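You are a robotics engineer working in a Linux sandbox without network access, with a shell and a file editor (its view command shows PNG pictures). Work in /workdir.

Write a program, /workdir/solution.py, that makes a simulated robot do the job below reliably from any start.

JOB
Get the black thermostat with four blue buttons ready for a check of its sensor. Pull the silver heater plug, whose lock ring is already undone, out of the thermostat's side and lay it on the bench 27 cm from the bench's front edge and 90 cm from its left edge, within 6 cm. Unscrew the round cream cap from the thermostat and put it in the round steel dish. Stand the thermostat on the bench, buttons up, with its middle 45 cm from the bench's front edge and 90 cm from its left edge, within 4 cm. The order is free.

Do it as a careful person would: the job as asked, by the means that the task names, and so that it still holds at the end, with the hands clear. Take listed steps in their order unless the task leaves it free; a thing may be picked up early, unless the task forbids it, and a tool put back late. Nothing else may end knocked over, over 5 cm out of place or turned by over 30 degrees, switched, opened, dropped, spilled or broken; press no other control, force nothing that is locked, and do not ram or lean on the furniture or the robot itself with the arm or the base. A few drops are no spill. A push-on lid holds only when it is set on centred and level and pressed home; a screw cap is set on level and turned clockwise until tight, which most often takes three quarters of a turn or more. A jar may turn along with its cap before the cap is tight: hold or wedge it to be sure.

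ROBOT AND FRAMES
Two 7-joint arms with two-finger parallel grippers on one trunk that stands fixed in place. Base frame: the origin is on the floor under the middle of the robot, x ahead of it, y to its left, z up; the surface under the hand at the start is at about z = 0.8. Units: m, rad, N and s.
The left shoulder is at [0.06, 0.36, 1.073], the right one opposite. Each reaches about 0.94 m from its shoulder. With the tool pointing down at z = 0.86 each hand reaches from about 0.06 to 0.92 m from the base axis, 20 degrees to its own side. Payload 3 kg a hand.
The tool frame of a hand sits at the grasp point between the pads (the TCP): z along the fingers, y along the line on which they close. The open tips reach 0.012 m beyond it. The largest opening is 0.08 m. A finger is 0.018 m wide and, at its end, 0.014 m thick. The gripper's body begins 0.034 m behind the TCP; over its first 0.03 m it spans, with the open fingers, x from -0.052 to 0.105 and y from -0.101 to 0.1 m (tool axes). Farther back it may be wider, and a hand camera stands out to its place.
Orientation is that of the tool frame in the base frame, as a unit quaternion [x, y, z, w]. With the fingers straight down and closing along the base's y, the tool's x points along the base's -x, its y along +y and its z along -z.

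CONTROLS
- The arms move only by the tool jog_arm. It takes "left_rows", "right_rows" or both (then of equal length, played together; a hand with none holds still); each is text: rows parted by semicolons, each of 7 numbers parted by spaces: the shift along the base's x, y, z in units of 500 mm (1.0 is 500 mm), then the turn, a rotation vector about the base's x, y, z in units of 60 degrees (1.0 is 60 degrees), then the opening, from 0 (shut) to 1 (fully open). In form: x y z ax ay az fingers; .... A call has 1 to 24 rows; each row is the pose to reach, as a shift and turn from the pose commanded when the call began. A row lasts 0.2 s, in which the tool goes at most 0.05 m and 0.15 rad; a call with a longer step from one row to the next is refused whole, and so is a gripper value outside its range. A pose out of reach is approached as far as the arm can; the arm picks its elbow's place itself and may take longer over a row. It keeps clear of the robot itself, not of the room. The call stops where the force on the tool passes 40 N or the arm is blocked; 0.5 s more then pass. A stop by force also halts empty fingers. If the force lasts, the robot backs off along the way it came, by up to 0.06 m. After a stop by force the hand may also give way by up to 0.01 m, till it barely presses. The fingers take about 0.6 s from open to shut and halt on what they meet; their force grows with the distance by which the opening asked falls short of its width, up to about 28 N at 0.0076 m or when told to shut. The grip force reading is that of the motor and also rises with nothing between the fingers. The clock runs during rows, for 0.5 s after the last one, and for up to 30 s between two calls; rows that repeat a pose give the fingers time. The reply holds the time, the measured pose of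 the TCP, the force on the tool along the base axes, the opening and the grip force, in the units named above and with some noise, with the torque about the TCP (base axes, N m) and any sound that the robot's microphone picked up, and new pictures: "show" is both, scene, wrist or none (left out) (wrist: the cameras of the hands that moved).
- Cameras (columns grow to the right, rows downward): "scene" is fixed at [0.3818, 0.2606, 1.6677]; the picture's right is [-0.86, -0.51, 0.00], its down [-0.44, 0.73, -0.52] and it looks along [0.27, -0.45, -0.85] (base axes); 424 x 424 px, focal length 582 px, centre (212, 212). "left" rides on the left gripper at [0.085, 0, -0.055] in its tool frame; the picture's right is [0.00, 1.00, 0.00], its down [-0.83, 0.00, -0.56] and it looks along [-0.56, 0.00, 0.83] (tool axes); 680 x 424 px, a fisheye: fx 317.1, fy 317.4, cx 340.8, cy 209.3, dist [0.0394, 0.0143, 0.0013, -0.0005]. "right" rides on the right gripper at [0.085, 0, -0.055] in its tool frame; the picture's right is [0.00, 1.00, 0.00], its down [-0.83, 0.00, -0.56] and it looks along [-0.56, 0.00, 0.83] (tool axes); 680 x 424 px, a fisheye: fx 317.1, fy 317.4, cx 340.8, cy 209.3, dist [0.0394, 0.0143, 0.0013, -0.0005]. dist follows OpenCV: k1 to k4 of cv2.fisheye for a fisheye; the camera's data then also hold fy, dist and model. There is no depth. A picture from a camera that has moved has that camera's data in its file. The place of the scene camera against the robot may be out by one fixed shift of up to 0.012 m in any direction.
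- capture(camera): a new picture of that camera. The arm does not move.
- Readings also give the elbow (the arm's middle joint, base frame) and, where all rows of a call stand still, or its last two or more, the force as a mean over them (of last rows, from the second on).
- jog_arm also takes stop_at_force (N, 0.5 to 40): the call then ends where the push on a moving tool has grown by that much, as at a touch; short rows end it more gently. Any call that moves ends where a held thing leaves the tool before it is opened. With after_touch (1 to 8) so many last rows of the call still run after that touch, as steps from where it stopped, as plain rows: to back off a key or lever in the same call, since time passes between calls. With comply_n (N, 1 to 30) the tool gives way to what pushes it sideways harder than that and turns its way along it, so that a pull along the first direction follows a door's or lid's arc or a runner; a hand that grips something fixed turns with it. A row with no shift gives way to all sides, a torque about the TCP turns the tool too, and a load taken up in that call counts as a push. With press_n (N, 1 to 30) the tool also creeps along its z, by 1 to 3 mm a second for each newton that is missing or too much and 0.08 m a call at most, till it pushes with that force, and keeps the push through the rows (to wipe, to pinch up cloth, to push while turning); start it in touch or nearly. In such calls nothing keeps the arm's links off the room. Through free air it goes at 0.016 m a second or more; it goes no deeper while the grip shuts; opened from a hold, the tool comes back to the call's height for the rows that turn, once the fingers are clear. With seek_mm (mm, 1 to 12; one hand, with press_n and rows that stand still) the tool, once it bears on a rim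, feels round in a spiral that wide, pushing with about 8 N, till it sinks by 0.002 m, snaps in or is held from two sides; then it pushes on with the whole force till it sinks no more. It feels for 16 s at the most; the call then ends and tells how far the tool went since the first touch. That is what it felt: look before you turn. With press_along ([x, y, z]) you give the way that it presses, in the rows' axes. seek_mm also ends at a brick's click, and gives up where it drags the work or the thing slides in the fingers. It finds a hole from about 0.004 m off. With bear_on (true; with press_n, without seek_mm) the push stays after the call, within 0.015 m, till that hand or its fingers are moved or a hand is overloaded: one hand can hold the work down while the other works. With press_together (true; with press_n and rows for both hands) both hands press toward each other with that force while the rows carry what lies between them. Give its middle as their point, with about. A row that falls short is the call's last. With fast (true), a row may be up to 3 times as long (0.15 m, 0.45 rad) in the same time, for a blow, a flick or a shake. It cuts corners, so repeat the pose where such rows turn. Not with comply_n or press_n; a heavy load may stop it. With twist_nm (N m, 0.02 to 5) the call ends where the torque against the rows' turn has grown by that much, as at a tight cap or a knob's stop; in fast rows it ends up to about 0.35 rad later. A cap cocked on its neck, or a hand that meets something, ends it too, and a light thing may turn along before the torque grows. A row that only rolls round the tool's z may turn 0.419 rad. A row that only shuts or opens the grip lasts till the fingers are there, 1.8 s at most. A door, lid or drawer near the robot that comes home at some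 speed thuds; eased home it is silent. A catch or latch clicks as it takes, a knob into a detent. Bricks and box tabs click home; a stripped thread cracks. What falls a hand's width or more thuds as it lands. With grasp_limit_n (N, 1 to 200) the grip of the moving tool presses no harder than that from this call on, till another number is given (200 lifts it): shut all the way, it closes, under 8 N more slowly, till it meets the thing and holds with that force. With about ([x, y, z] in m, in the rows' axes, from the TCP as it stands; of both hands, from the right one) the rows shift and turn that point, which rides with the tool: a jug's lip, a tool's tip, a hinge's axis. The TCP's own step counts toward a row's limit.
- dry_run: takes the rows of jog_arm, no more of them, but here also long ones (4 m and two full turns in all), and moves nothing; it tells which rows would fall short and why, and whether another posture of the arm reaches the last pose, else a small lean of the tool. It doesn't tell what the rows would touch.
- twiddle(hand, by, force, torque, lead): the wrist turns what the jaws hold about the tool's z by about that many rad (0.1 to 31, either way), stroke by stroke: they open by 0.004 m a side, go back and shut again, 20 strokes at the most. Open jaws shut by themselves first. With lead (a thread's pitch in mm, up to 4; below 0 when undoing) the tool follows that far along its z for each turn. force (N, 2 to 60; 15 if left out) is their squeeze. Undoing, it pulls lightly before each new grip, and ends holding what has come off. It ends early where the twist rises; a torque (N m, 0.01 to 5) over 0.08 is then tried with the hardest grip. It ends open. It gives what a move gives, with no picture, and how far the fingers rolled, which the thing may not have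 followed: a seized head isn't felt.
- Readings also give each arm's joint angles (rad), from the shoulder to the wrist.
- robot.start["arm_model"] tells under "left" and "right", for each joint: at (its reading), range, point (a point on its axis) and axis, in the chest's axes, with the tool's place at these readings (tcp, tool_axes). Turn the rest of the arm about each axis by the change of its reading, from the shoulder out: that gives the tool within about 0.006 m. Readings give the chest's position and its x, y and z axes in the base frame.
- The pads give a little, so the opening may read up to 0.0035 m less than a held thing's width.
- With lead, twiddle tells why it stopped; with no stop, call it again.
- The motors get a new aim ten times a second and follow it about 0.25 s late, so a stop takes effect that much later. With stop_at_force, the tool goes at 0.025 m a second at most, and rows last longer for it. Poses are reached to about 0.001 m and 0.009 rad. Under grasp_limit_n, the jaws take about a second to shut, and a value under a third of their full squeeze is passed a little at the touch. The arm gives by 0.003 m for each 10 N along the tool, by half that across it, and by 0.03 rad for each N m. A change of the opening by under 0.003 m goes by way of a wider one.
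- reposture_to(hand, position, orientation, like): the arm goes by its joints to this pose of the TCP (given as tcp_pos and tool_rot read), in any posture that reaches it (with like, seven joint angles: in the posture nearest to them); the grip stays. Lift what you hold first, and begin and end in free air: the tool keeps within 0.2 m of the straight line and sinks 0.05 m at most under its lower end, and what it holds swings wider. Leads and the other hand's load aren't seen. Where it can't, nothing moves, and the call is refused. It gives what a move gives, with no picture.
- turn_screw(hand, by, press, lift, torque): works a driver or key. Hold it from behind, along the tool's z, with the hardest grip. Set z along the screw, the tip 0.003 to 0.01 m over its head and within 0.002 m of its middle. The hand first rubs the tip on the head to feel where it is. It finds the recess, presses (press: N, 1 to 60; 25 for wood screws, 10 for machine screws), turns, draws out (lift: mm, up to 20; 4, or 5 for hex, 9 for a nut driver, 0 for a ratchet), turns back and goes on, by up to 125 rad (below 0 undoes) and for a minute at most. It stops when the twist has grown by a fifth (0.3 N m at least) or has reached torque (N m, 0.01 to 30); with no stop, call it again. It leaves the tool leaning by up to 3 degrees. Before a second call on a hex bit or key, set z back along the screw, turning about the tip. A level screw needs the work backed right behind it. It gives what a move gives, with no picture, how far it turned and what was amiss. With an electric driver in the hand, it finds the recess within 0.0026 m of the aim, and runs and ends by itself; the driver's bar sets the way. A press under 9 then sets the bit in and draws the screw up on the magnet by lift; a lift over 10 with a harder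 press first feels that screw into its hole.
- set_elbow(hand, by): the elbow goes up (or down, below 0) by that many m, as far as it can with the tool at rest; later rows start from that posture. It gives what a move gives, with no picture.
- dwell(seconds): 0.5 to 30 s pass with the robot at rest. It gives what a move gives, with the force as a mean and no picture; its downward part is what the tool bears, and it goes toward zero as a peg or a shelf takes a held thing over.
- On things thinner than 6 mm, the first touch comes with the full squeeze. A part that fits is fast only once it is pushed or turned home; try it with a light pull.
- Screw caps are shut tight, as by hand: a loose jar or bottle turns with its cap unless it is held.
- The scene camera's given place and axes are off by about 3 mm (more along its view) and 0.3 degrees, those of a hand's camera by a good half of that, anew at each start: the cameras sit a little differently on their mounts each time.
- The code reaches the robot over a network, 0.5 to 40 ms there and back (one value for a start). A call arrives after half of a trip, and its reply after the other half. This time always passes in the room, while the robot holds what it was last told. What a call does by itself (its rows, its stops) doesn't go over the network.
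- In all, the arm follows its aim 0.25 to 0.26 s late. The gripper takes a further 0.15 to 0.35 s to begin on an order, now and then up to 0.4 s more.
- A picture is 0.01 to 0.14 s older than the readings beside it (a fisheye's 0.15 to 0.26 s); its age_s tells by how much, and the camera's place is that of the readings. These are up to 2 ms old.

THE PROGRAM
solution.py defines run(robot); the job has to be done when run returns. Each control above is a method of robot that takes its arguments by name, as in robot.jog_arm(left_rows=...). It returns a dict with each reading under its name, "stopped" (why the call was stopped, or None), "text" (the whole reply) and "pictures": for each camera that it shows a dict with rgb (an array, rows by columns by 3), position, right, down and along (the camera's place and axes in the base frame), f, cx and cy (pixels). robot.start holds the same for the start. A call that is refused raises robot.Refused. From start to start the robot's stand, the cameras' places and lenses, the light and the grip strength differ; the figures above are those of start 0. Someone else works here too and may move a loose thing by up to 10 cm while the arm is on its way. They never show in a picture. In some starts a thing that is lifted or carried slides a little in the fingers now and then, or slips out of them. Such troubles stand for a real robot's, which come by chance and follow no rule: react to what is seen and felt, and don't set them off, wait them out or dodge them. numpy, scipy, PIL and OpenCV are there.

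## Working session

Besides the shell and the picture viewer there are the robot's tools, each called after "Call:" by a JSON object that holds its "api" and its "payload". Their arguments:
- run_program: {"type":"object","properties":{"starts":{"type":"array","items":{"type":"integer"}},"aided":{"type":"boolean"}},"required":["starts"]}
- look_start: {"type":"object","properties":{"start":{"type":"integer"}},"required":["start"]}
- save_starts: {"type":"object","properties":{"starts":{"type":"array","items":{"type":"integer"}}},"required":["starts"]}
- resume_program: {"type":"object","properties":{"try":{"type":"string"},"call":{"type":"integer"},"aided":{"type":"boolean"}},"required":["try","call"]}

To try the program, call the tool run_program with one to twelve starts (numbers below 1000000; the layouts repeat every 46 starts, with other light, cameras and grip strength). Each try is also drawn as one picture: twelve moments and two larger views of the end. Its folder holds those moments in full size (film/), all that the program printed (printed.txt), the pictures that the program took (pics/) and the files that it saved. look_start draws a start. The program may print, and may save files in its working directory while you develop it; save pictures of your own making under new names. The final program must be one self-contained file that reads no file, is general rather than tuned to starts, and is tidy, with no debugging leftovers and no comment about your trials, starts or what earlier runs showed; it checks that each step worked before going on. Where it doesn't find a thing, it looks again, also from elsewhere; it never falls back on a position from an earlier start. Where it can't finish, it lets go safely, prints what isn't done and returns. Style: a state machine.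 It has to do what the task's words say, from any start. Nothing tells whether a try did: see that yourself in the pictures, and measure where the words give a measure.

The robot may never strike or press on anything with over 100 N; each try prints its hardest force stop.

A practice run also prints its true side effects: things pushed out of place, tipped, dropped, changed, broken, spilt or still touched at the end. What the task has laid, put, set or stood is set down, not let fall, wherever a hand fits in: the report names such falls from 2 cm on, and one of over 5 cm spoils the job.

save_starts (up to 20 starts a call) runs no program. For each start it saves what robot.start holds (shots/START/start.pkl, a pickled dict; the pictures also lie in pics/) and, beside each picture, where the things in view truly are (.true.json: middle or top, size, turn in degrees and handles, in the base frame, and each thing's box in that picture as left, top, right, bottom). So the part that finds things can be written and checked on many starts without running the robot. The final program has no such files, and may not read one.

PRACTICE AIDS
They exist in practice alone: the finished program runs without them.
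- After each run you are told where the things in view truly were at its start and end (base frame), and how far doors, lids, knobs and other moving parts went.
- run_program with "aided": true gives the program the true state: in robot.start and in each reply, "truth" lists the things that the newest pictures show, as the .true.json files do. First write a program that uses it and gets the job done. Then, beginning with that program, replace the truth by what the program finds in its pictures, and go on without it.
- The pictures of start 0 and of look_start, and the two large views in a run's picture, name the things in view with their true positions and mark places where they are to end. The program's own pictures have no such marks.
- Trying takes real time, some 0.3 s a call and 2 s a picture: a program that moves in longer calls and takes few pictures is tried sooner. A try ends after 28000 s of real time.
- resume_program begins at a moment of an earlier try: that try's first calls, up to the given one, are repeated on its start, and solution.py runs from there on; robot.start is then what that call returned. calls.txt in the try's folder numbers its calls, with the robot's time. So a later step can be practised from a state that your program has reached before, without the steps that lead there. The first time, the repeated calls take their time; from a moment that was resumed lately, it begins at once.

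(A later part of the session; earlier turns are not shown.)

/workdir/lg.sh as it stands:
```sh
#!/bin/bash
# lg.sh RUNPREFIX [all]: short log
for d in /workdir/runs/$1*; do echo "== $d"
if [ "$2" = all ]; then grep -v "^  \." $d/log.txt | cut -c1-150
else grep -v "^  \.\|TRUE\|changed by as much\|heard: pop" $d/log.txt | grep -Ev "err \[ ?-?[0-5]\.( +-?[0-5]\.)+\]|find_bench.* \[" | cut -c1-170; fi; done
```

Call:
{"api": "run_program", "payload": {"starts": [13,9,12,17,18,19,20,21,22,23], "aided": true}}

```text
start 13: the program ran to its end; ended at 266 s after 181 calls; force stops 0; side effects: none; picture: runs/039_start13/film.png
truly, at the start (base frame, m): heater plug middle [0.764, -0.013, 0.832], turned 104.0 degrees; sensor housing middle [0.812, 0.051, 0.829], slid to 0.0 (shut 0.0, open 0.0); thermostat middle [0.77, 0.05, 0.828], turned -90.0 degrees; nut middle [0.522, 0.242, 0.818], turned -90.0 degrees; nut middle [0.558, 0.236, 0.818], turned -40.0 degrees; steel parts dish middle [0.54, 0.25, 0.821], turned -90.0 degrees; nut middle [0.548, 0.268, 0.818], turned -70.0 degrees; fan lock ring middle [0.715, -0.225, 0.808], turned to 360.0 degrees (shut 0.0, open 360.0); fan plug middle [0.716, -0.236, 0.807], turned 11.0 degrees; heater lead middle [0.745, 0.122, 0.805]; heater lock ring middle [0.764, -0.002, 0.832], turned to 360.0 degrees (shut 0.0, open 360.0); sensor cap middle [0.825, 0.051, 0.829], turned -90.0 degrees; supply lead middle [0.829, -0.009, 0.807]
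truly, at the end (base frame, m): heater plug middle [0.681, 0.023, 0.808], turned -161.0 degrees; sensor housing middle [0.898, 0.008, 0.829], slid to 0.0 (shut 0.0, open 0.0); thermostat middle [0.859, -0.008, 0.828], turned -70.0 degrees; work bench top [0.8, 0.05, 0.8], turned -90.0 degrees; cross screwdriver middle [0.72, 0.65, 0.815], turned -78.0 degrees; fan plug middle [0.716, -0.236, 0.807], turned 11.0 degrees; sensor cap middle [0.509, 0.276, 0.822], turned -65.0 degrees; fan lock ring middle [0.715, -0.225, 0.808], turned to 360.0 degrees (shut 0.0, open 360.0); nut middle [0.544, 0.269, 0.818], turned -66.0 degrees
truly, parts that move: sensor housing slides from 0 (shut) to 0 (open) mm: 0 at the start, 0 to 0 on the way, 0 at the end; fan lock ring turns from 0 (shut) to 360 (open) degrees: 360 at the start, 360 to 360 on the way, 360 at the end; heater lock ring turns from 0 (shut) to 360 (open) degrees: 360 at the start, 360 to 360 on the way, 360 at the end; unit button slides from 0 (shut) to 2 (open) mm: -0 at the start, -0 to -0 on the way, -0 at the end; socket switch turns from -12 (shut) to 12 (open) degrees: 12 at the start, 12 to 12 on the way, 12 at the end; power button slides from 0 (shut) to 1 (open) mm: -0 at the start, -0 to -0 on the way, -0 at the end; down arrow button slides from 0 (shut) to 1 (open) mm: -0 at the start, -0 to -0 on the way, -0 at the end; settings button slides from 0 (shut) to 1 (open) mm: -0 at the start, -0 to -0 on the way, -0 at the end
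present_cap: the thermostat has turned in the fingers
Done: the cap is in the dish; the plug and the thermostat are at their places.

start 9: the program ran to its end; ended at 230 s after 190 calls; force stops 0; side effects: none; picture: runs/039_start9/film.png
truly, at the start (base frame, m): heater plug middle [0.714, -0.013, 0.832], turned 104.0 degrees; sensor housing middle [0.762, 0.051, 0.829], slid to 0.0 (shut 0.0, open 0.0); thermostat middle [0.72, 0.05, 0.828], turned -90.0 degrees; nut middle [0.498, 0.268, 0.818], turned -70.0 degrees; nut middle [0.508, 0.236, 0.818], turned -40.0 degrees; nut middle [0.472, 0.242, 0.818], turned -90.0 degrees; steel parts dish middle [0.49, 0.25, 0.821], turned -90.0 degrees; fan lock ring middle [0.665, -0.225, 0.808], turned to 360.0 degrees (shut 0.0, open 360.0); fan plug middle [0.666, -0.236, 0.807], turned 11.0 degrees; heater lead middle [0.695, 0.122, 0.805]; heater lock ring middle [0.714, -0.002, 0.832], turned to 360.0 degrees (shut 0.0, open 360.0); warming plate middle [0.765, 0.41, 0.808], turned -90.0 degrees; supply lead middle [0.779, -0.009, 0.807]; fan lead middle [0.782, -0.432, 0.802]; sensor cap middle [0.775, 0.051, 0.829], turned -90.0 degrees; capacitor middle [0.85, 0.265, 0.807], turned -60.0 degrees
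truly, at the end (base frame, m): heater plug middle [0.713, -0.016, 0.832], turned 100.0 degrees; sensor housing middle [0.761, 0.047, 0.829], slid to 0.0 (shut 0.0, open 0.0); thermostat middle [0.719, 0.046, 0.828], turned -90.0 degrees; cross screwdriver middle [0.67, 0.65, 0.815], turned -78.0 degrees; fan plug middle [0.666, -0.236, 0.807], turned 11.0 degrees; fan lock ring middle [0.665, -0.225, 0.808], turned to 360.0 degrees (shut 0.0, open 360.0); sensor cap middle [0.459, 0.276, 0.822], turned -72.0 degrees; nut middle [0.493, 0.268, 0.818], turned -65.0 degrees
truly, parts that move: sensor housing slides from 0 (shut) to 0 (open) mm: 0 at the start, 0 to 0 on the way, 0 at the end; fan lock ring turns from 0 (shut) to 360 (open) degrees: 360 at the start, 360 to 360 on the way, 360 at the end; heater lock ring turns from 0 (shut) to 360 (open) degrees: 360 at the start, 360 to 360 on the way, 360 at the end; unit button slides from 0 (shut) to 2 (open) mm: -0 at the start, -0 to -0 on the way, -0 at the end; socket switch turns from -12 (shut) to 12 (open) degrees: 12 at the start, 12 to 12 on the way, 12 at the end; power button slides from 0 (shut) to 1 (open) mm: -0 at the start, -0 to -0 on the way, -0 at the end; down arrow button slides from 0 (shut) to 1 (open) mm: -0 at the start, -0 to -0 on the way, -0 at the end; settings button slides from 0 (shut) to 1 (open) mm: -0 at the start, -0 to -0 on the way, -0 at the end
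check_cap: the cap clings to a finger
check_cap: the cap clings to a finger
check_cap: the cap clings to a finger
check_cap: the cap clings to a finger
check_cap: the cap clings to a finger
check_cap: the cap clings to a finger
check_cap: the cap clings to a finger
Not done: the cap into the dish; the plug to its place; the thermostat to its place

start 12: the program ran to its end; ended at 222 s after 144 calls; force stops 0; side effects: none; picture: runs/039_start12/film.png
truly, at the start (base frame, m): heater plug middle [0.714, 0.037, 0.832], turned 104.0 degrees; sensor housing middle [0.762, 0.101, 0.829], slid to 0.0 (shut 0.0, open 0.0); thermostat middle [0.72, 0.1, 0.828], turned -90.0 degrees; nut middle [0.498, 0.318, 0.818], turned -70.0 degrees; nut middle [0.472, 0.292, 0.818], turned -90.0 degrees; nut middle [0.508, 0.286, 0.818], turned -40.0 degrees; steel parts dish middle [0.49, 0.3, 0.821], turned -90.0 degrees; fan lock ring middle [0.665, -0.175, 0.808], turned to 360.0 degrees (shut 0.0, open 360.0); fan plug middle [0.666, -0.186, 0.807], turned 11.0 degrees; heater lead middle [0.695, 0.172, 0.805]; heater lock ring middle [0.714, 0.048, 0.832], turned to 360.0 degrees (shut 0.0, open 360.0); warming plate middle [0.765, 0.46, 0.808], turned -90.0 degrees; supply lead middle [0.779, 0.041, 0.807]; sensor cap middle [0.775, 0.101, 0.829], turned -90.0 degrees; capacitor middle [0.85, 0.315, 0.807], turned -60.0 degrees
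truly, at the end (base frame, m): heater plug middle [0.637, 0.064, 0.808], turned -162.0 degrees; sensor housing middle [0.848, 0.061, 0.829], slid to 0.0 (shut 0.0, open 0.0); thermostat middle [0.809, 0.046, 0.828], turned -70.0 degrees; work bench top [0.75, 0.1, 0.8], turned -90.0 degrees; sensor cap middle [0.461, 0.329, 0.822], turned -61.0 degrees; nut middle [0.496, 0.321, 0.818], turned -67.0 degrees; cross screwdriver middle [0.67, 0.7, 0.815], turned -78.0 degrees; steel parts dish middle [0.489, 0.303, 0.821], turned -88.0 degrees; nut middle [0.472, 0.294, 0.818], turned -88.0 degrees; fan plug middle [0.666, -0.186, 0.807], turned 11.0 degrees; fan lock ring middle [0.665, -0.175, 0.808], turned to 360.0 degrees (shut 0.0, open 360.0); nut middle [0.508, 0.289, 0.818], turned -37.0 degrees; pencil middle [0.73, -0.512, 0.804], turned -4.0 degrees
truly, parts that move: sensor housing slides from 0 (shut) to 0 (open) mm: 0 at the start, 0 to 0 on the way, 0 at the end; fan lock ring turns from 0 (shut) to 360 (open) degrees: 360 at the start, 360 to 360 on the way, 360 at the end; heater lock ring turns from 0 (shut) to 360 (open) degrees: 360 at the start, 359.3 to 360 on the way, 359.3 at the end; unit button slides from 0 (shut) to 2 (open) mm: -0 at the start, -0 to -0 on the way, -0 at the end; down arrow button slides from 0 (shut) to 1 (open) mm: -0 at the start, -0 to -0 on the way, -0 at the end; power button slides from 0 (shut) to 1 (open) mm: -0 at the start, -0 to -0 on the way, -0 at the end; up arrow button slides from 0 (shut) to 1 (open) mm: -0 at the start, -0 to -0 on the way, -0 at the end; settings button slides from 0 (shut) to 1 (open) mm: -0 at the start, -0 to -0 on the way, -0 at the end
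Done: the cap is in the dish; the plug and the thermostat are at their places.

start 17: the program ran to its end; ended at 213 s after 146 calls; force stops 0; side effects: none; picture: runs/039_start17/film.png
truly, at the start (base frame, m): heater plug middle [0.714, 0.037, 0.832], turned 104.0 degrees; sensor housing middle [0.762, 0.101, 0.829], slid to 0.0 (shut 0.0, open 0.0); thermostat middle [0.72, 0.1, 0.828], turned -90.0 degrees; nut middle [0.498, 0.318, 0.818], turned -70.0 degrees; nut middle [0.508, 0.286, 0.818], turned -40.0 degrees; nut middle [0.472, 0.292, 0.818], turned -90.0 degrees; steel parts dish middle [0.49, 0.3, 0.821], turned -90.0 degrees; fan plug middle [0.666, -0.186, 0.807], turned 11.0 degrees; fan lock ring middle [0.665, -0.175, 0.808], turned to 360.0 degrees (shut 0.0, open 360.0); heater lead middle [0.695, 0.172, 0.805]; warming plate middle [0.765, 0.46, 0.808], turned -90.0 degrees; fan lead middle [0.782, -0.382, 0.802]; fan rotor middle [0.914, -0.299, 0.856], turned to -0.0 degrees (shut 0.0, open 360.0); cooling fan middle [0.915, -0.3, 0.851], turned -140.0 degrees; washer middle [1.026, -0.234, 1.013], turned -7.0 degrees; wing nut middle [1.026, -0.331, 1.021], turned -7.0 degrees
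truly, at the end (base frame, m): heater plug middle [0.636, 0.051, 0.808], turned 177.0 degrees; sensor housing middle [0.851, 0.058, 0.829], slid to 0.0 (shut 0.0, open 0.0); thermostat middle [0.812, 0.043, 0.828], turned -70.0 degrees; work bench top [0.75, 0.1, 0.8], turned -90.0 degrees; sensor cap middle [0.464, 0.322, 0.822], turned -68.0 degrees; cross screwdriver middle [0.67, 0.7, 0.815], turned -78.0 degrees; nut middle [0.497, 0.319, 0.818], turned -67.0 degrees; fan plug middle [0.666, -0.186, 0.807], turned 11.0 degrees; steel parts dish middle [0.489, 0.301, 0.821], turned -87.0 degrees; fan lock ring middle [0.665, -0.175, 0.808], turned to 360.0 degrees (shut 0.0, open 360.0); nut middle [0.471, 0.29, 0.818], turned -89.0 degrees; nut middle [0.507, 0.288, 0.818], turned -37.0 degrees; pencil middle [0.73, -0.512, 0.804], turned -4.0 degrees
truly, parts that move: sensor housing slides from 0 (shut) to 0 (open) mm: 0 at the start, 0 to 0 on the way, 0 at the end; fan lock ring turns from 0 (shut) to 360 (open) degrees: 360 at the start, 360 to 360 on the way, 360 at the end; fan rotor turns from 0 (shut) to 360 (open) degrees: -0 at the start, -0 to -0 on the way, -0 at the end; heater lock ring turns from 0 (shut) to 360 (open) degrees: 360 at the start, 359.9 to 360 on the way, 359.9 at the end; unit button slides from 0 (shut) to 2 (open) mm: -0 at the start, -0 to -0 on the way, -0 at the end; socket switch turns from -12 (shut) to 12 (open) degrees: 12 at the start, 12 to 12 on the way, 12 at the end; power button slides from 0 (shut) to 1 (open) mm: -0 at the start, -0 to -0 on the way, -0 at the end; settings button slides from 0 (shut) to 1 (open) mm: -0 at the start, -0 to -0 on the way, -0 at the end
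Done: the cap is in the dish; the plug and the thermostat are at their places.

start 18: the program ran to its end; ended at 217 s after 141 calls; force stops 1, the hardest at 40 N; side effects: none; picture: runs/039_start18/film.png
truly, at the start (base frame, m): heater plug middle [0.764, -0.013, 0.832], turned 104.0 degrees; sensor housing middle [0.812, 0.051, 0.829], slid to 0.0 (shut 0.0, open 0.0); thermostat middle [0.77, 0.05, 0.828], turned -90.0 degrees; nut middle [0.522, 0.242, 0.818], turned -90.0 degrees; nut middle [0.558, 0.236, 0.818], turned -40.0 degrees; steel parts dish middle [0.54, 0.25, 0.821], turned -90.0 degrees; nut middle [0.548, 0.268, 0.818], turned -70.0 degrees; fan lock ring middle [0.715, -0.225, 0.808], turned to 360.0 degrees (shut 0.0, open 360.0); fan plug middle [0.716, -0.236, 0.807], turned 11.0 degrees; heater lock ring middle [0.764, -0.002, 0.832], turned to 360.0 degrees (shut 0.0, open 360.0); heater lead middle [0.745, 0.122, 0.805]; supply lead middle [0.829, -0.009, 0.807]; sensor cap middle [0.825, 0.051, 0.829], turned -90.0 degrees
truly, at the end (base frame, m): heater plug middle [0.69, 0.024, 0.808], turned -165.0 degrees; sensor housing middle [0.898, 0.01, 0.829], slid to 0.0 (shut 0.0, open 0.0); thermostat middle [0.859, -0.004, 0.828], turned -71.0 degrees; work bench top [0.8, 0.05, 0.8], turned -90.0 degrees; cross screwdriver middle [0.72, 0.65, 0.815], turned -78.0 degrees; fan plug middle [0.716, -0.236, 0.807], turned 11.0 degrees; fan lock ring middle [0.715, -0.225, 0.808], turned to 360.0 degrees (shut 0.0, open 360.0); sensor cap middle [0.51, 0.276, 0.822], turned -62.0 degrees; nut middle [0.546, 0.27, 0.818], turned -67.0 degrees
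truly, parts that move: sensor housing slides from 0 (shut) to 0 (open) mm: 0 at the start, 0 to 0 on the way, 0 at the end; fan lock ring turns from 0 (shut) to 360 (open) degrees: 360 at the start, 360 to 360 on the way, 360 at the end; heater lock ring turns from 0 (shut) to 360 (open) degrees: 360 at the start, 360 to 360 on the way, 360 at the end; unit button slides from 0 (shut) to 2 (open) mm: -0 at the start, -0 to -0 on the way, -0 at the end; down arrow button slides from 0 (shut) to 1 (open) mm: -0 at the start, -0 to -0 on the way, -0 at the end; power button slides from 0 (shut) to 1 (open) mm: -0 at the start, -0 to -0 on the way, -0 at the end; settings button slides from 0 (shut) to 1 (open) mm: -0 at the start, -0 to -0 on the way, -0 at the end; up arrow button slides from 0 (shut) to 1 (open) mm: -0 at the start, -0 to -0 on the way, -0 at the end
Done: the cap is in the dish; the plug and the thermostat are at their places.

start 19: the program ran to its end; ended at 217 s after 143 calls; force stops 0; side effects: none; picture: runs/039_start19/film.png
truly, at the start (base frame, m): heater plug middle [0.714, -0.013, 0.832], turned 104.0 degrees; sensor housing middle [0.762, 0.051, 0.829], slid to 0.0 (shut 0.0, open 0.0); thermostat middle [0.72, 0.05, 0.828], turned -90.0 degrees; nut middle [0.498, 0.268, 0.818], turned -70.0 degrees; nut middle [0.508, 0.236, 0.818], turned -40.0 degrees; steel parts dish middle [0.49, 0.25, 0.821], turned -90.0 degrees; nut middle [0.472, 0.242, 0.818], turned -90.0 degrees; fan lock ring middle [0.665, -0.225, 0.808], turned to 360.0 degrees (shut 0.0, open 360.0); fan plug middle [0.666, -0.236, 0.807], turned 11.0 degrees; heater lead middle [0.695, 0.122, 0.805]; warming plate middle [0.765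, 0.41, 0.808], turned -90.0 degrees; capacitor middle [0.85, 0.265, 0.807], turned -60.0 degrees; terminal block middle [0.87, 0.295, 0.805], turned -78.0 degrees; heater lock ring middle [0.714, -0.002, 0.832], turned to 360.0 degrees (shut 0.0, open 360.0); sensor cap middle [0.775, 0.051, 0.829], turned -90.0 degrees; supply lead middle [0.779, -0.009, 0.807]
truly, at the end (base frame, m): heater plug middle [0.633, 0.004, 0.807], turned 158.0 degrees; sensor housing middle [0.847, 0.012, 0.829], slid to 0.0 (shut 0.0, open 0.0); thermostat middle [0.808, -0.003, 0.828], turned -70.0 degrees; work bench top [0.75, 0.05, 0.8], turned -90.0 degrees; cross screwdriver middle [0.67, 0.65, 0.815], turned -78.0 degrees; fan plug middle [0.666, -0.236, 0.807], turned 11.0 degrees; fan lock ring middle [0.665, -0.225, 0.808], turned to 360.0 degrees (shut 0.0, open 360.0); sensor cap middle [0.462, 0.276, 0.822], turned -64.0 degrees; nut middle [0.497, 0.269, 0.818], turned -68.0 degrees
truly, parts that move: sensor housing slides from 0 (shut) to 0 (open) mm: 0 at the start, 0 to 0 on the way, 0 at the end; fan lock ring turns from 0 (shut) to 360 (open) degrees: 360 at the start, 360 to 360 on the way, 360 at the end; heater lock ring turns from 0 (shut) to 360 (open) degrees: 360 at the start, 360 to 360 on the way, 360 at the end; unit button slides from 0 (shut) to 2 (open) mm: -0 at the start, -0 to -0 on the way, -0 at the end; power button slides from 0 (shut) to 1 (open) mm: -0 at the start, -0 to -0 on the way, -0 at the end; down arrow button slides from 0 (shut) to 1 (open) mm: -0 at the start, -0 to -0 on the way, -0 at the end; settings button slides from 0 (shut) to 1 (open) mm: -0 at the start, -0 to -0 on the way, -0 at the end; up arrow button slides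 from 0 (shut) to 1 (open) mm: -0 at the start, -0 to -0 on the way, -0 at the end
Done: the cap is in the dish; the plug and the thermostat are at their places.

start 20: the program ran to its end; ended at 220 s after 141 calls; force stops 1, the hardest at 40 N; side effects: none; picture: runs/039_start20/film.png
truly, at the start (base frame, m): heater plug middle [0.664, -0.013, 0.832], turned 104.0 degrees; sensor housing middle [0.712, 0.051, 0.829], slid to 0.0 (shut 0.0, open 0.0); thermostat middle [0.67, 0.05, 0.828], turned -90.0 degrees; nut middle [0.448, 0.268, 0.818], turned -70.0 degrees; nut middle [0.458, 0.236, 0.818], turned -40.0 degrees; nut middle [0.422, 0.242, 0.818], turned -90.0 degrees; steel parts dish middle [0.44, 0.25, 0.821], turned -90.0 degrees; fan lock ring middle [0.615, -0.225, 0.808], turned to 360.0 degrees (shut 0.0, open 360.0); fan plug middle [0.616, -0.236, 0.807], turned 11.0 degrees; heater lock ring middle [0.664, -0.002, 0.832], turned to 360.0 degrees (shut 0.0, open 360.0); heater lead middle [0.645, 0.122, 0.805]; supply lead middle [0.729, -0.009, 0.807]; warming plate middle [0.715, 0.41, 0.808], turned -90.0 degrees; sensor cap middle [0.725, 0.051, 0.829], turned -90.0 degrees; unit button middle [0.865, -0.12, 0.858], slid to -0.0 (shut 0.0, open 0.002); capacitor middle [0.8, 0.265, 0.807], turned -60.0 degrees
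truly, at the end (base frame, m): heater plug middle [0.585, 0.006, 0.807], turned 163.0 degrees; sensor housing middle [0.798, 0.016, 0.829], slid to 0.0 (shut 0.0, open 0.0); thermostat middle [0.759, 0.001, 0.828], turned -70.0 degrees; work bench top [0.7, 0.05, 0.8], turned -90.0 degrees; cross screwdriver middle [0.62, 0.65, 0.815], turned -78.0 degrees; fan plug middle [0.616, -0.236, 0.807], turned 11.0 degrees; fan lock ring middle [0.615, -0.225, 0.808], turned to 360.0 degrees (shut 0.0, open 360.0); sensor cap middle [0.413, 0.279, 0.822], turned -66.0 degrees; fan lead middle [0.732, -0.432, 0.802]; nut middle [0.448, 0.269, 0.818], turned -72.0 degrees; pencil middle [0.68, -0.562, 0.804], turned -4.0 degrees; warming plate middle [0.715, 0.41, 0.808], turned -90.0 degrees; steel parts dish middle [0.439, 0.252, 0.821], turned -92.0 degrees
truly, parts that move: sensor housing slides from 0 (shut) to 0 (open) mm: 0 at the start, 0 to 0 on the way, 0 at the end; fan lock ring turns from 0 (shut) to 360 (open) degrees: 360 at the start, 360 to 360 on the way, 360 at the end; heater lock ring turns from 0 (shut) to 360 (open) degrees: 360 at the start, 360 to 360 on the way, 360 at the end; unit button slides from 0 (shut) to 2 (open) mm: -0 at the start, -0 to -0 on the way, -0 at the end; power button slides from 0 (shut) to 1 (open) mm: -0 at the start, -0 to -0 on the way, -0 at the end; down arrow button slides from 0 (shut) to 1 (open) mm: -0 at the start, -0 to -0 on the way, -0 at the end; settings button slides from 0 (shut) to 1 (open) mm: -0 at the start, -0 to -0 on the way, -0 at the end; up arrow button slides from 0 (shut) to 1 (open) mm: -0 at the start, -0 to -0 on the way, -0 at the end
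Done: the cap is in the dish; the plug and the thermostat are at their places.

start 21: the program ran to its end; ended at 219 s after 142 calls; force stops 0; side effects: none; picture: runs/039_start21/film.png
truly, at the start (base frame, m): heater plug middle [0.714, -0.063, 0.832], turned 104.0 degrees; sensor housing middle [0.762, 0.001, 0.829], slid to 0.0 (shut 0.0, open 0.0); thermostat middle [0.72, 0.0, 0.828], turned -90.0 degrees; nut middle [0.498, 0.218, 0.818], turned -70.0 degrees; nut middle [0.508, 0.186, 0.818], turned -40.0 degrees; steel parts dish middle [0.49, 0.2, 0.821], turned -90.0 degrees; nut middle [0.472, 0.192, 0.818], turned -90.0 degrees; heater lead middle [0.695, 0.072, 0.805]; warming plate middle [0.765, 0.36, 0.808], turned -90.0 degrees; capacitor middle [0.85, 0.215, 0.807], turned -60.0 degrees; terminal block middle [0.87, 0.245, 0.805], turned -78.0 degrees; sensor cap middle [0.775, 0.001, 0.829], turned -90.0 degrees; heater lock ring middle [0.714, -0.052, 0.832], turned to 360.0 degrees (shut 0.0, open 360.0); fan lock ring middle [0.665, -0.275, 0.808], turned to 360.0 degrees (shut 0.0, open 360.0); fan plug middle [0.666, -0.286, 0.807], turned 11.0 degrees; power adapter middle [0.963, 0.16, 0.843], turned -90.0 degrees
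truly, at the end (base frame, m): heater plug middle [0.634, -0.048, 0.807], turned 163.0 degrees; sensor housing middle [0.848, -0.037, 0.829], slid to 0.0 (shut 0.0, open 0.0); thermostat middle [0.809, -0.052, 0.828], turned -70.0 degrees; work bench top [0.75, 0.0, 0.8], turned -90.0 degrees; cross screwdriver middle [0.67, 0.6, 0.815], turned -78.0 degrees; fan plug middle [0.666, -0.286, 0.807], turned 11.0 degrees; fan lock ring middle [0.665, -0.275, 0.808], turned to 360.0 degrees (shut 0.0, open 360.0)
truly, parts that move: sensor housing slides from 0 (shut) to 0 (open) mm: 0 at the start, 0 to 0 on the way, 0 at the end; heater lock ring turns from 0 (shut) to 360 (open) degrees: 360 at the start, 360 to 360 on the way, 360 at the end; fan lock ring turns from 0 (shut) to 360 (open) degrees: 360 at the start, 360 to 360 on the way, 360 at the end; unit button slides from 0 (shut) to 2 (open) mm: -0 at the start, -0 to -0 on the way, -0 at the end; power button slides from 0 (shut) to 1 (open) mm: -0 at the start, -0 to -0 on the way, -0 at the end; down arrow button slides from 0 (shut) to 1 (open) mm: -0 at the start, -0 to -0 on the way, -0 at the end; settings button slides from 0 (shut) to 1 (open) mm: -0 at the start, -0 to -0 on the way, -0 at the end; up arrow button slides from 0 (shut) to 1 (open) mm: -0 at the start, -0 to -0 on the way, -0 at the end
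Done: the cap is in the dish; the plug and the thermostat are at their places.

start 22: the program ran to its end; ended at 220 s after 145 calls; force stops 0; side effects: none; picture: runs/039_start22/film.png
truly, at the start (base frame, m): heater plug middle [0.714, 0.037, 0.832], turned 104.0 degrees; sensor housing middle [0.762, 0.101, 0.829], slid to 0.0 (shut 0.0, open 0.0); thermostat middle [0.72, 0.1, 0.828], turned -90.0 degrees; nut middle [0.472, 0.292, 0.818], turned -90.0 degrees; nut middle [0.508, 0.286, 0.818], turned -40.0 degrees; nut middle [0.498, 0.318, 0.818], turned -70.0 degrees; steel parts dish middle [0.49, 0.3, 0.821], turned -90.0 degrees; fan lock ring middle [0.665, -0.175, 0.808], turned to 360.0 degrees (shut 0.0, open 360.0); fan plug middle [0.666, -0.186, 0.807], turned 11.0 degrees; heater lead middle [0.695, 0.172, 0.805]; heater lock ring middle [0.714, 0.048, 0.832], turned to 360.0 degrees (shut 0.0, open 360.0); unit button middle [0.915, -0.07, 0.858], slid to -0.0 (shut 0.0, open 0.002); supply lead middle [0.779, 0.041, 0.807]; nut middle [1.027, -0.137, 1.016], turned -7.0 degrees; washer middle [1.026, -0.233, 1.013], turned -7.0 degrees; fan rotor middle [0.914, -0.299, 0.856], turned to -0.0 degrees (shut 0.0, open 360.0)
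truly, at the end (base frame, m): heater plug middle [0.64, 0.062, 0.808], turned -177.0 degrees; sensor housing middle [0.848, 0.064, 0.829], slid to 0.0 (shut 0.0, open 0.0); thermostat middle [0.809, 0.049, 0.828], turned -70.0 degrees; work bench top [0.75, 0.1, 0.8], turned -90.0 degrees; sensor cap middle [0.464, 0.333, 0.822], turned -65.0 degrees; nut middle [0.499, 0.322, 0.818], turned -74.0 degrees; cross screwdriver middle [0.67, 0.7, 0.815], turned -78.0 degrees; fan plug middle [0.666, -0.186, 0.807], turned 11.0 degrees; nut middle [0.471, 0.298, 0.818], turned -94.0 degrees; steel parts dish middle [0.489, 0.305, 0.821], turned -95.0 degrees; fan lock ring middle [0.665, -0.175, 0.808], turned to 360.0 degrees (shut 0.0, open 360.0); nut middle [0.506, 0.289, 0.818], turned -45.0 degrees; pencil middle [0.73, -0.512, 0.804], turned -4.0 degrees
truly, parts that move: sensor housing slides from 0 (shut) to 0 (open) mm: 0 at the start, 0 to 0 on the way, 0 at the end; fan lock ring turns from 0 (shut) to 360 (open) degrees: 360 at the start, 360 to 360 on the way, 360 at the end; heater lock ring turns from 0 (shut) to 360 (open) degrees: 360 at the start, 360 to 360 on the way, 360 at the end; unit button slides from 0 (shut) to 2 (open) mm: -0 at the start, -0 to -0 on the way, -0 at the end; fan rotor turns from 0 (shut) to 360 (open) degrees: -0 at the start, -0 to -0 on the way, -0 at the end; socket switch turns from -12 (shut) to 12 (open) degrees: 12 at the start, 12 to 12 on the way, 12 at the end; down arrow button slides from 0 (shut) to 1 (open) mm: -0 at the start, -0 to -0 on the way, -0 at the end; power button slides from 0 (shut) to 1 (open) mm: -0 at the start, -0 to -0 on the way, -0 at the end
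Done: the cap is in the dish; the plug and the thermostat are at their places.

start 23: the program ran to its end; ended at 233 s after 159 calls; force stops 0; side effects: none; picture: runs/039_start23/film.png
truly, at the start (base frame, m): heater plug middle [0.764, -0.013, 0.832], turned 104.0 degrees; sensor housing middle [0.812, 0.051, 0.829], slid to 0.0 (shut 0.0, open 0.0); thermostat middle [0.77, 0.05, 0.828], turned -90.0 degrees; nut middle [0.558, 0.236, 0.818], turned -40.0 degrees; nut middle [0.548, 0.268, 0.818], turned -70.0 degrees; steel parts dish middle [0.54, 0.25, 0.821], turned -90.0 degrees; nut middle [0.522, 0.242, 0.818], turned -90.0 degrees; heater lead middle [0.745, 0.122, 0.805]; fan lock ring middle [0.715, -0.225, 0.808], turned to 360.0 degrees (shut 0.0, open 360.0); fan plug middle [0.716, -0.236, 0.807], turned 11.0 degrees; heater lock ring middle [0.764, -0.002, 0.832], turned to 360.0 degrees (shut 0.0, open 360.0); sensor cap middle [0.825, 0.051, 0.829], turned -90.0 degrees; warming plate middle [0.815, 0.41, 0.808], turned -90.0 degrees; capacitor middle [0.9, 0.265, 0.807], turned -60.0 degrees; terminal block middle [0.92, 0.295, 0.805], turned -78.0 degrees; supply lead middle [0.829, -0.009, 0.807]
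truly, at the end (base frame, m): heater plug middle [0.69, 0.014, 0.808], turned -176.0 degrees; sensor housing middle [0.9, 0.016, 0.829], slid to 0.0 (shut 0.0, open 0.0); thermostat middle [0.861, 0.0, 0.828], turned -70.0 degrees; work bench top [0.8, 0.05, 0.8], turned -90.0 degrees; cross screwdriver middle [0.72, 0.65, 0.815], turned -78.0 degrees; fan plug middle [0.716, -0.236, 0.807], turned 11.0 degrees; fan lock ring middle [0.715, -0.225, 0.808], turned to 360.0 degrees (shut 0.0, open 360.0); sensor cap middle [0.51, 0.275, 0.822], turned -72.0 degrees; nut middle [0.545, 0.268, 0.818], turned -67.0 degrees
truly, parts that move: sensor housing slides from 0 (shut) to 0 (open) mm: 0 at the start, 0 to 0 on the way, 0 at the end; fan lock ring turns from 0 (shut) to 360 (open) degrees: 360 at the start, 360 to 360 on the way, 360 at the end; heater lock ring turns from 0 (shut) to 360 (open) degrees: 360 at the start, 360 to 360 on the way, 360 at the end; unit button slides from 0 (shut) to 2 (open) mm: -0 at the start, -0 to -0 on the way, -0 at the end; power button slides from 0 (shut) to 1 (open) mm: -0 at the start, -0 to -0 on the way, -0 at the end; settings button slides from 0 (shut) to 1 (open) mm: -0 at the start, -0 to -0 on the way, -0 at the end; down arrow button slides from 0 (shut) to 1 (open) mm: -0 at the start, -0 to -0 on the way, -0 at the end; up arrow button slides from 0 (shut) to 1 (open) mm: -0 at the start, -0 to -0 on the way, -0 at the end
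check_cap: the cap clings to a finger
Done: the cap is in the dish; the plug and the thermostat are at their places.
```

```bash
cd /workdir && ./lg.sh 039 | cut -c1-160
```

```text
== /workdir/runs/039_start12
   find_dish p003_survey_left [0.485  0.2945 0.8   ]  err [-5. -6.]
   SHORT 95 check_cap
   SHORT 96 check_cap
   find_dish p099_check_cap_right [0.4835 0.302  0.8   ]  err [-6. -1.]
PRINT Done: the cap is in the dish; the plug and the thermostat are at their places.
END ('mostat', [0.809, 0.046, 0.828], 0) ('r plug', [0.637, 0.064, 0.808], 92) ('or cap', [0.461, 0.329, 0.822], 0)
== /workdir/runs/039_start13
   find_case p017_grip_case_left [0.7679 0.0555 0.8   ] -0.3 err [-2.  6.]
PRINT present_cap: the thermostat has turned in the fingers
   find_case p043_grip_case_left [0.6244 0.0743 0.8   ] -3.7 err [-2.  6.]
   SHORT 128 check_cap
   SHORT 129 check_cap
   find_dish p132_check_cap_right [0.53  0.251 0.8  ]  err [-7.  0.]
PRINT Done: the cap is in the dish; the plug and the thermostat are at their places.
END ('mostat', [0.859, -0.008, 0.828], 0) ('r plug', [0.681, 0.023, 0.808], 92) ('or cap', [0.509, 0.276, 0.822], 0)
== /workdir/runs/039_start17
   SHORT 95 check_cap
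   SHORT 96 check_cap
PRINT Done: the cap is in the dish; the plug and the thermostat are at their places.
END ('mostat', [0.812, 0.043, 0.828], 0) ('r plug', [0.636, 0.051, 0.808], 92) ('or cap', [0.464, 0.322, 0.822], 0)
== /workdir/runs/039_start18
   SHORT 94 check_cap
   SHORT 95 check_cap
   STOP 121 186.6 lay_plug stopped in row 1 (right hand): the force on the tool passed its limit at 40 N (the readings are from after the
PRINT Done: the cap is in the dish; the plug and the thermostat are at their places.
END ('mostat', [0.859, -0.004, 0.828], 0) ('r plug', [0.69, 0.024, 0.808], 92) ('or cap', [0.51, 0.276, 0.822], 0)
== /workdir/runs/039_start19
   find_dish p003_survey_left [0.4835 0.248  0.8   ]  err [-7. -2.]
   find_case p017_grip_case_left [0.72   0.0565 0.8   ] -0.1 err [0. 7.]
   find_case p110_grip_case_left [0.7186 0.053  0.8   ] 0.0 err [-0.  6.]
PRINT Done: the cap is in the dish; the plug and the thermostat are at their places.
END ('mostat', [0.808, -0.003, 0.828], 0) ('r plug', [0.633, 0.004, 0.807], 92) ('or cap', [0.462, 0.276, 0.822], 0)
== /workdir/runs/039_start20
   STOP 121 192.8 lay_plug stopped in row 1 (right hand): the force on the tool passed its limit at 40 N (the readings are from after the
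PRINT Done: the cap is in the dish; the plug and the thermostat are at their places.
END ('mostat', [0.759, 0.001, 0.828], 0) ('r plug', [0.585, 0.006, 0.807], 92) ('or cap', [0.413, 0.279, 0.822], 0)
== /workdir/runs/039_start21
   find_case p008_grip_case_scene [ 0.7127 -0.0009  0.8   ] -0.2 err [-7. -1.]
   find_case p099_grip_case_scene [ 0.7108 -0.0031  0.8   ] -0.3 err [-7. -1.]
   find_case p141_check_case_scene [ 0.8026 -0.0539  0.8   ] 19.7 err [-6. -2.]
PRINT Done: the cap is in the dish; the plug and the thermostat are at their places.
END ('mostat', [0.809, -0.052, 0.828], 0) ('r plug', [0.634, -0.048, 0.807], 92) ('or cap', [0.466, 0.228, 0.822], 0)
== /workdir/runs/039_start22
   SHORT 95 check_cap
   SHORT 96 check_cap
   find_dish p099_check_cap_right [0.4835 0.302  0.8   ]  err [-6. -3.]
PRINT Done: the cap is in the dish; the plug and the thermostat are at their places.
END ('mostat', [0.809, 0.049, 0.828], 0) ('r plug', [0.64, 0.062, 0.808], 92) ('or cap', [0.464, 0.333, 0.822], 0)
== /workdir/runs/039_start23
   find_case p008_grip_case_scene [0.7659 0.0437 0.8   ] -0.2 err [-4. -6.]
PRINT check_cap: the cap clings to a finger
   find_case p116_grip_case_scene [0.7651 0.0445 0.8   ] -0.3 err [-4. -6.]
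   find_case p158_check_case_scene [ 0.8577 -0.0062  0.8   ] 20.4 err [-3. -6.]
PRINT Done: the cap is in the dish; the plug and the thermostat are at their places.
END ('mostat', [0.861, 0.0, 0.828], 0) ('r plug', [0.69, 0.014, 0.808], 92) ('or cap', [0.51, 0.275, 0.822], 0)
== /workdir/runs/039_start9
   find_case p008_grip_case_scene [0.7122 0.0495 0.8   ] 0.2 err [-8. -0.]
   find_case p017_grip_case_left [0.7203 0.0562 0.8   ] -0.1 err [0. 6.]
PRINT check_cap: the cap clings to a finger
PRINT check_cap: the cap clings to a finger
PRINT check_cap: the cap clings to a finger
PRINT check_cap: the cap clings to a finger
PRINT check_cap: the cap clings to a finger
PRINT check_cap: the cap clings to a finger
PRINT check_cap: the cap clings to a finger
PRINT Not done: the cap into the dish; the plug to its place; the thermostat to its place
END ('mostat', [0.719, 0.046, 0.828], 0) ('r plug', [0.713, -0.016, 0.832], 90) ('or cap', [0.459, 0.276, 0.822], 0)
```

```bash
cd /workdir && awk '/put_cap/{f=1} f' runs/039_start9/log.txt | grep -v "SOUND\|find_dish" | cut -c1-130 | head -50
```

```text
  .82 130.5 put_cap/look_into_dish r p=[0.5524, -0.1225, 0.8699] F=[-0.4, -0.2, -0.1] o=0.08,0.0455
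      TRUE 134.2 sensor cap [0.525, 0.212, 0.875] -69.0 31
  .84 134.2 put_cap/look_into_dish r p=[0.5246, 0.2124, 0.8742] F=[0.18, 0.86, -0.23] o=0.08,0.0455
      TRUE 136.1 sensor cap [0.465, 0.272, 0.87] -69.0 31
  .87 136.1 put_cap r p=[0.464, 0.2728, 0.8698] F=[-0.1, 0.18, -0.41] o=0.08,0.0455
  .89 137.4 put_cap r p=[0.464, 0.2728, 0.8698] F=[0.07, -0.17, -0.14] o=0.08,0.046
      TRUE 138.3 sensor cap [0.464, 0.274, 0.845] -69.0 31
  .90 138.3 put_cap r p=[0.463, 0.2744, 0.8442] F=[-0.5, -0.6, -0.7] o=0.08,0.046
      TRUE 139.7 sensor cap [0.463, 0.274, 0.832] -69.0 28
   STOP 91 139.7 put_cap stopped in row 1 (right hand): the force on the tool changed by as much as was asked; the commanded pose 
  .91 139.7 put_cap r p=[0.4626, 0.2742, 0.8313] F=[-0.6, -0.4, -0.1] o=0.08,0.0457
  .92 141.3 put_cap r p=[0.4619, 0.2745, 0.8318] F=[0.12, 0.12, -0.03] o=0.08,0.0526
  .93 142.0 put_cap r p=[0.4617, 0.2746, 0.8306] F=[-1.1, 0.6, 0.2] o=0.08,0.0526
      TRUE 142.9 sensor cap [0.463, 0.278, 0.881] -72.0 30
  .94 142.9 put_cap r p=[0.4616, 0.2756, 0.8812] F=[-0.4, 0.2, 0.0] o=0.08,0.0526
  .95 144.4 check_cap r p=[0.4616, 0.2763, 0.881] F=[-0.11, -0.08, 0.19] o=0.08,0.0459
PRINT check_cap: the cap clings to a finger
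  .96 145.1 recover/clear l p=[0.4495, 0.5797, 1.123] F=[-0.22, -0.06, -0.03] o=0.08,0.0459
      TRUE 146.8 sensor cap [0.527, 0.213, 0.875] -73.0 30
  .98 146.8 put_cap/look_into_dish r p=[0.5279, 0.2127, 0.8748] F=[-0.08, -0.37, -0.27] o=0.08,0.0459
      TRUE 149.1 sensor cap [0.461, 0.274, 0.871] -69.0 2
  .101 149.1 put_cap r p=[0.4614, 0.274, 0.8717] F=[0.45, 0.1, 0.0] o=0.08,0.0459
  .103 149.9 put_cap r p=[0.4613, 0.2739, 0.8717] F=[0.04, 0.05, 0.27] o=0.08,0.0459
      TRUE 151.4 sensor cap [0.459, 0.279, 0.846] -71.0 0
  .104 151.4 put_cap r p=[0.4606, 0.2769, 0.8459] F=[0.2, 0.1, 1.2] o=0.08,0.0457
      TRUE 152.5 sensor cap [0.458, 0.278, 0.829] -71.0 0
  .105 152.5 put_cap r p=[0.4604, 0.276, 0.829] F=[0.5, -0.4, 0.3] o=0.08,0.0457
  .106 153.6 put_cap r p=[0.4603, 0.2759, 0.8287] F=[0.37, -0.08, 0.15] o=0.08,0.0526
  .107 154.3 put_cap r p=[0.4602, 0.2758, 0.8297] F=[0.0, -0.6, 0.4] o=0.08,0.0526
      TRUE 155.2 sensor cap [0.461, 0.28, 0.882] -70.0 1
  .108 155.2 put_cap r p=[0.46, 0.2759, 0.8818] F=[0.8, -0.7, -1.0] o=0.08,0.0526
      TRUE 156.6 sensor cap [0.458, 0.277, 0.882] -70.0 1
  .109 156.6 check_cap r p=[0.4592, 0.2758, 0.8822] F=[-0.07, 0.03, 0.06] o=0.08,0.0457
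PRINT check_cap: the cap clings to a finger
  .110 157.2 recover/clear l p=[0.4495, 0.5797, 1.123] F=[0.12, 0.07, 0.31] o=0.08,0.0457
      TRUE 159.4 sensor cap [0.522, 0.216, 0.878] -73.0 30
  .112 159.4 put_cap/look_into_dish r p=[0.5236, 0.2144, 0.8774] F=[-0.26, 0.35, 0.63] o=0.08,0.0457
      TRUE 161.2 sensor cap [0.459, 0.275, 0.872] -73.0 30
  .115 161.2 put_cap r p=[0.4607, 0.2742, 0.8708] F=[-0.26, 0.33, -0.13] o=0.08,0.0457
  .117 162.0 put_cap r p=[0.4607, 0.2742, 0.8707] F=[-0.16, -0.06, -0.12] o=0.08,0.0457
      TRUE 162.9 sensor cap [0.458, 0.276, 0.847] -73.0 30
  .118 162.9 put_cap r p=[0.4591, 0.2745, 0.8462] F=[0.5, -0.9, 1.2] o=0.08,0.0457
      TRUE 164.1 sensor cap [0.458, 0.276, 0.832] -73.0 29
  .119 164.1 put_cap r p=[0.4595, 0.275, 0.8311] F=[-1.0, 2.0, 2.7] o=0.08,0.0457
  .120 165.2 put_cap r p=[0.4601, 0.2749, 0.8305] F=[0.39, 0.38, 2.23] o=0.08,0.0526
  .121 165.9 put_cap r p=[0.4602, 0.2749, 0.8305] F=[1.2, 0.3, 1.1] o=0.08,0.0526
      TRUE 166.8 sensor cap [0.46, 0.277, 0.882] -74.0 29
      TRUE 166.8 steel parts dish [0.486, 0.25, 0.821] -86.0 0
  .122 166.8 put_cap r p=[0.4589, 0.2736, 0.8808] F=[0.7, -0.6, 0.2] o=0.08,0.0526
  .123 168.3 check_cap r p=[0.4587, 0.2737, 0.8805] F=[0.08, -0.27, -0.29] o=0.08,0.0457
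```

```bash
cd /workdir && ls dev runs/039_start9 runs/039_start9/film | head -120; awk '/put_cap/{f=1} f' runs/039_start9/log.txt | grep -v "SOUND\|find_dish" | cut -c1-130 | tail -22
```

```text
dev:
cam.py
e1.py
e10.py
e11.py
e2.py
e3.py
e4.py
e5.py
e6.py
e7.py
e8.py
e9.py
harness.py
ik.py
lib0.py
plugdata.py
r1.py
t2.py
t_bench.py
t_case.py
t_case2.py
t_case3.py
t_dish.py
t_plug.py
t_small.py
v_case.py
x1.py
x2.py
x3.py
x4.py
x5.py
x6.py

runs/039_start9:
calls.txt
film
film.png
log.txt
p003_survey_left.pkl
p005_survey_left.pkl
p007_survey_left.pkl
p008_grip_case_scene.pkl
p013_grip_case_left.pkl
p015_grip_case_left.pkl
p017_grip_case_left.pkl
p026_unscrew_right.pkl
p028_unscrew_right.pkl
p085_put_cap_right.pkl
p088_put_cap_right.pkl
p099_put_cap_right.pkl
p102_put_cap_right.pkl
p113_put_cap_right.pkl
p116_put_cap_right.pkl
p127_put_cap_right.pkl
p130_put_cap_right.pkl
p142_put_cap_right.pkl
p145_put_cap_right.pkl
p157_put_cap_right.pkl
p160_put_cap_right.pkl
p172_put_cap_right.pkl
p175_put_cap_right.pkl
pics
printed.txt
solution.py

runs/039_start9/film:
00_0s.png
01_16s.png
02_34s.png
03_50s.png
04_68s.png
05_86s.png
06_98s.png
07_119s.png
08_142s.png
09_168s.png
10_198s.png
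11_230s.png
      TRUE 215.0 sensor cap [0.459, 0.276, 0.831] -74.0 27
   STOP 179 215.0 put_cap stopped in row 1 (right hand): the force on the tool changed by as much as was asked; the commanded pose
  .179 215.0 put_cap r p=[0.4592, 0.2755, 0.8321] F=[0.2, -1.0, 0.0] o=0.08,0.0458
  .180 216.1 put_cap r p=[0.4592, 0.2754, 0.8321] F=[-0.02, -0.09, 0.13] o=0.08,0.0528
      TRUE 216.9 sensor cap [0.463, 0.276, 0.832] -74.0 29
  .181 216.9 put_cap r p=[0.46, 0.2742, 0.8292] F=[1.3, -1.2, 0.1] o=0.08,0.0528
      TRUE 217.8 sensor cap [0.462, 0.278, 0.878] -74.0 29
  .182 217.8 put_cap r p=[0.4604, 0.275, 0.8783] F=[-0.3, -0.4, -0.8] o=0.08,0.0528
  .183 219.2 check_cap r p=[0.4604, 0.2749, 0.8788] F=[-0.03, -0.19, -0.22] o=0.08,0.0458
PRINT check_cap: the cap clings to a finger
  .184 219.8 recover/clear l p=[0.4495, 0.5796, 1.1231] F=[0.18, 0.04, 0.12] o=0.08,0.0458
      TRUE 222.6 sensor cap [0.46, 0.275, 0.831] -73.0 23
   STOP 185 222.6 give_up stopped in row 2 (right hand): the force on the tool changed by as much as was asked; the commanded pose
  .185 222.6 give_up r p=[0.4602, 0.2747, 0.8318] F=[0.1, 0.8, 0.7] o=0.08,0.0458
      TRUE 223.7 sensor cap [0.459, 0.276, 0.822] -72.0 0
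  .186 223.7 give_up/clear r p=[0.4605, 0.2752, 0.8329] F=[0.92, 0.4, 0.33] o=0.08,0.0595
  .187 224.8 give_up/clear r p=[0.4978, 0.2371, 0.9282] F=[0.9, -0.1, -1.0] o=0.08,0.0598
  .188 225.7 give_up/clear r p=[0.4978, 0.237, 0.9905] F=[-0.2, 0.0, -0.7] o=0.08,0.0598
  .189 229.4 give_up/clear r p=[0.4488, -0.3488, 1.12] F=[0.1, 0.9, -0.2] o=0.08,0.0799
  .190 230.1 give_up/clear l p=[0.4494, 0.5796, 1.123] F=[0.25, -0.13, 0.27] o=0.08,0.0799
PRINT Not done: the cap into the dish; the plug to its place; the thermostat to its place
END ('mostat', [0.719, 0.046, 0.828], 0) ('r plug', [0.713, -0.016, 0.832], 90) ('or cap', [0.459, 0.276, 0.822], 0)
```

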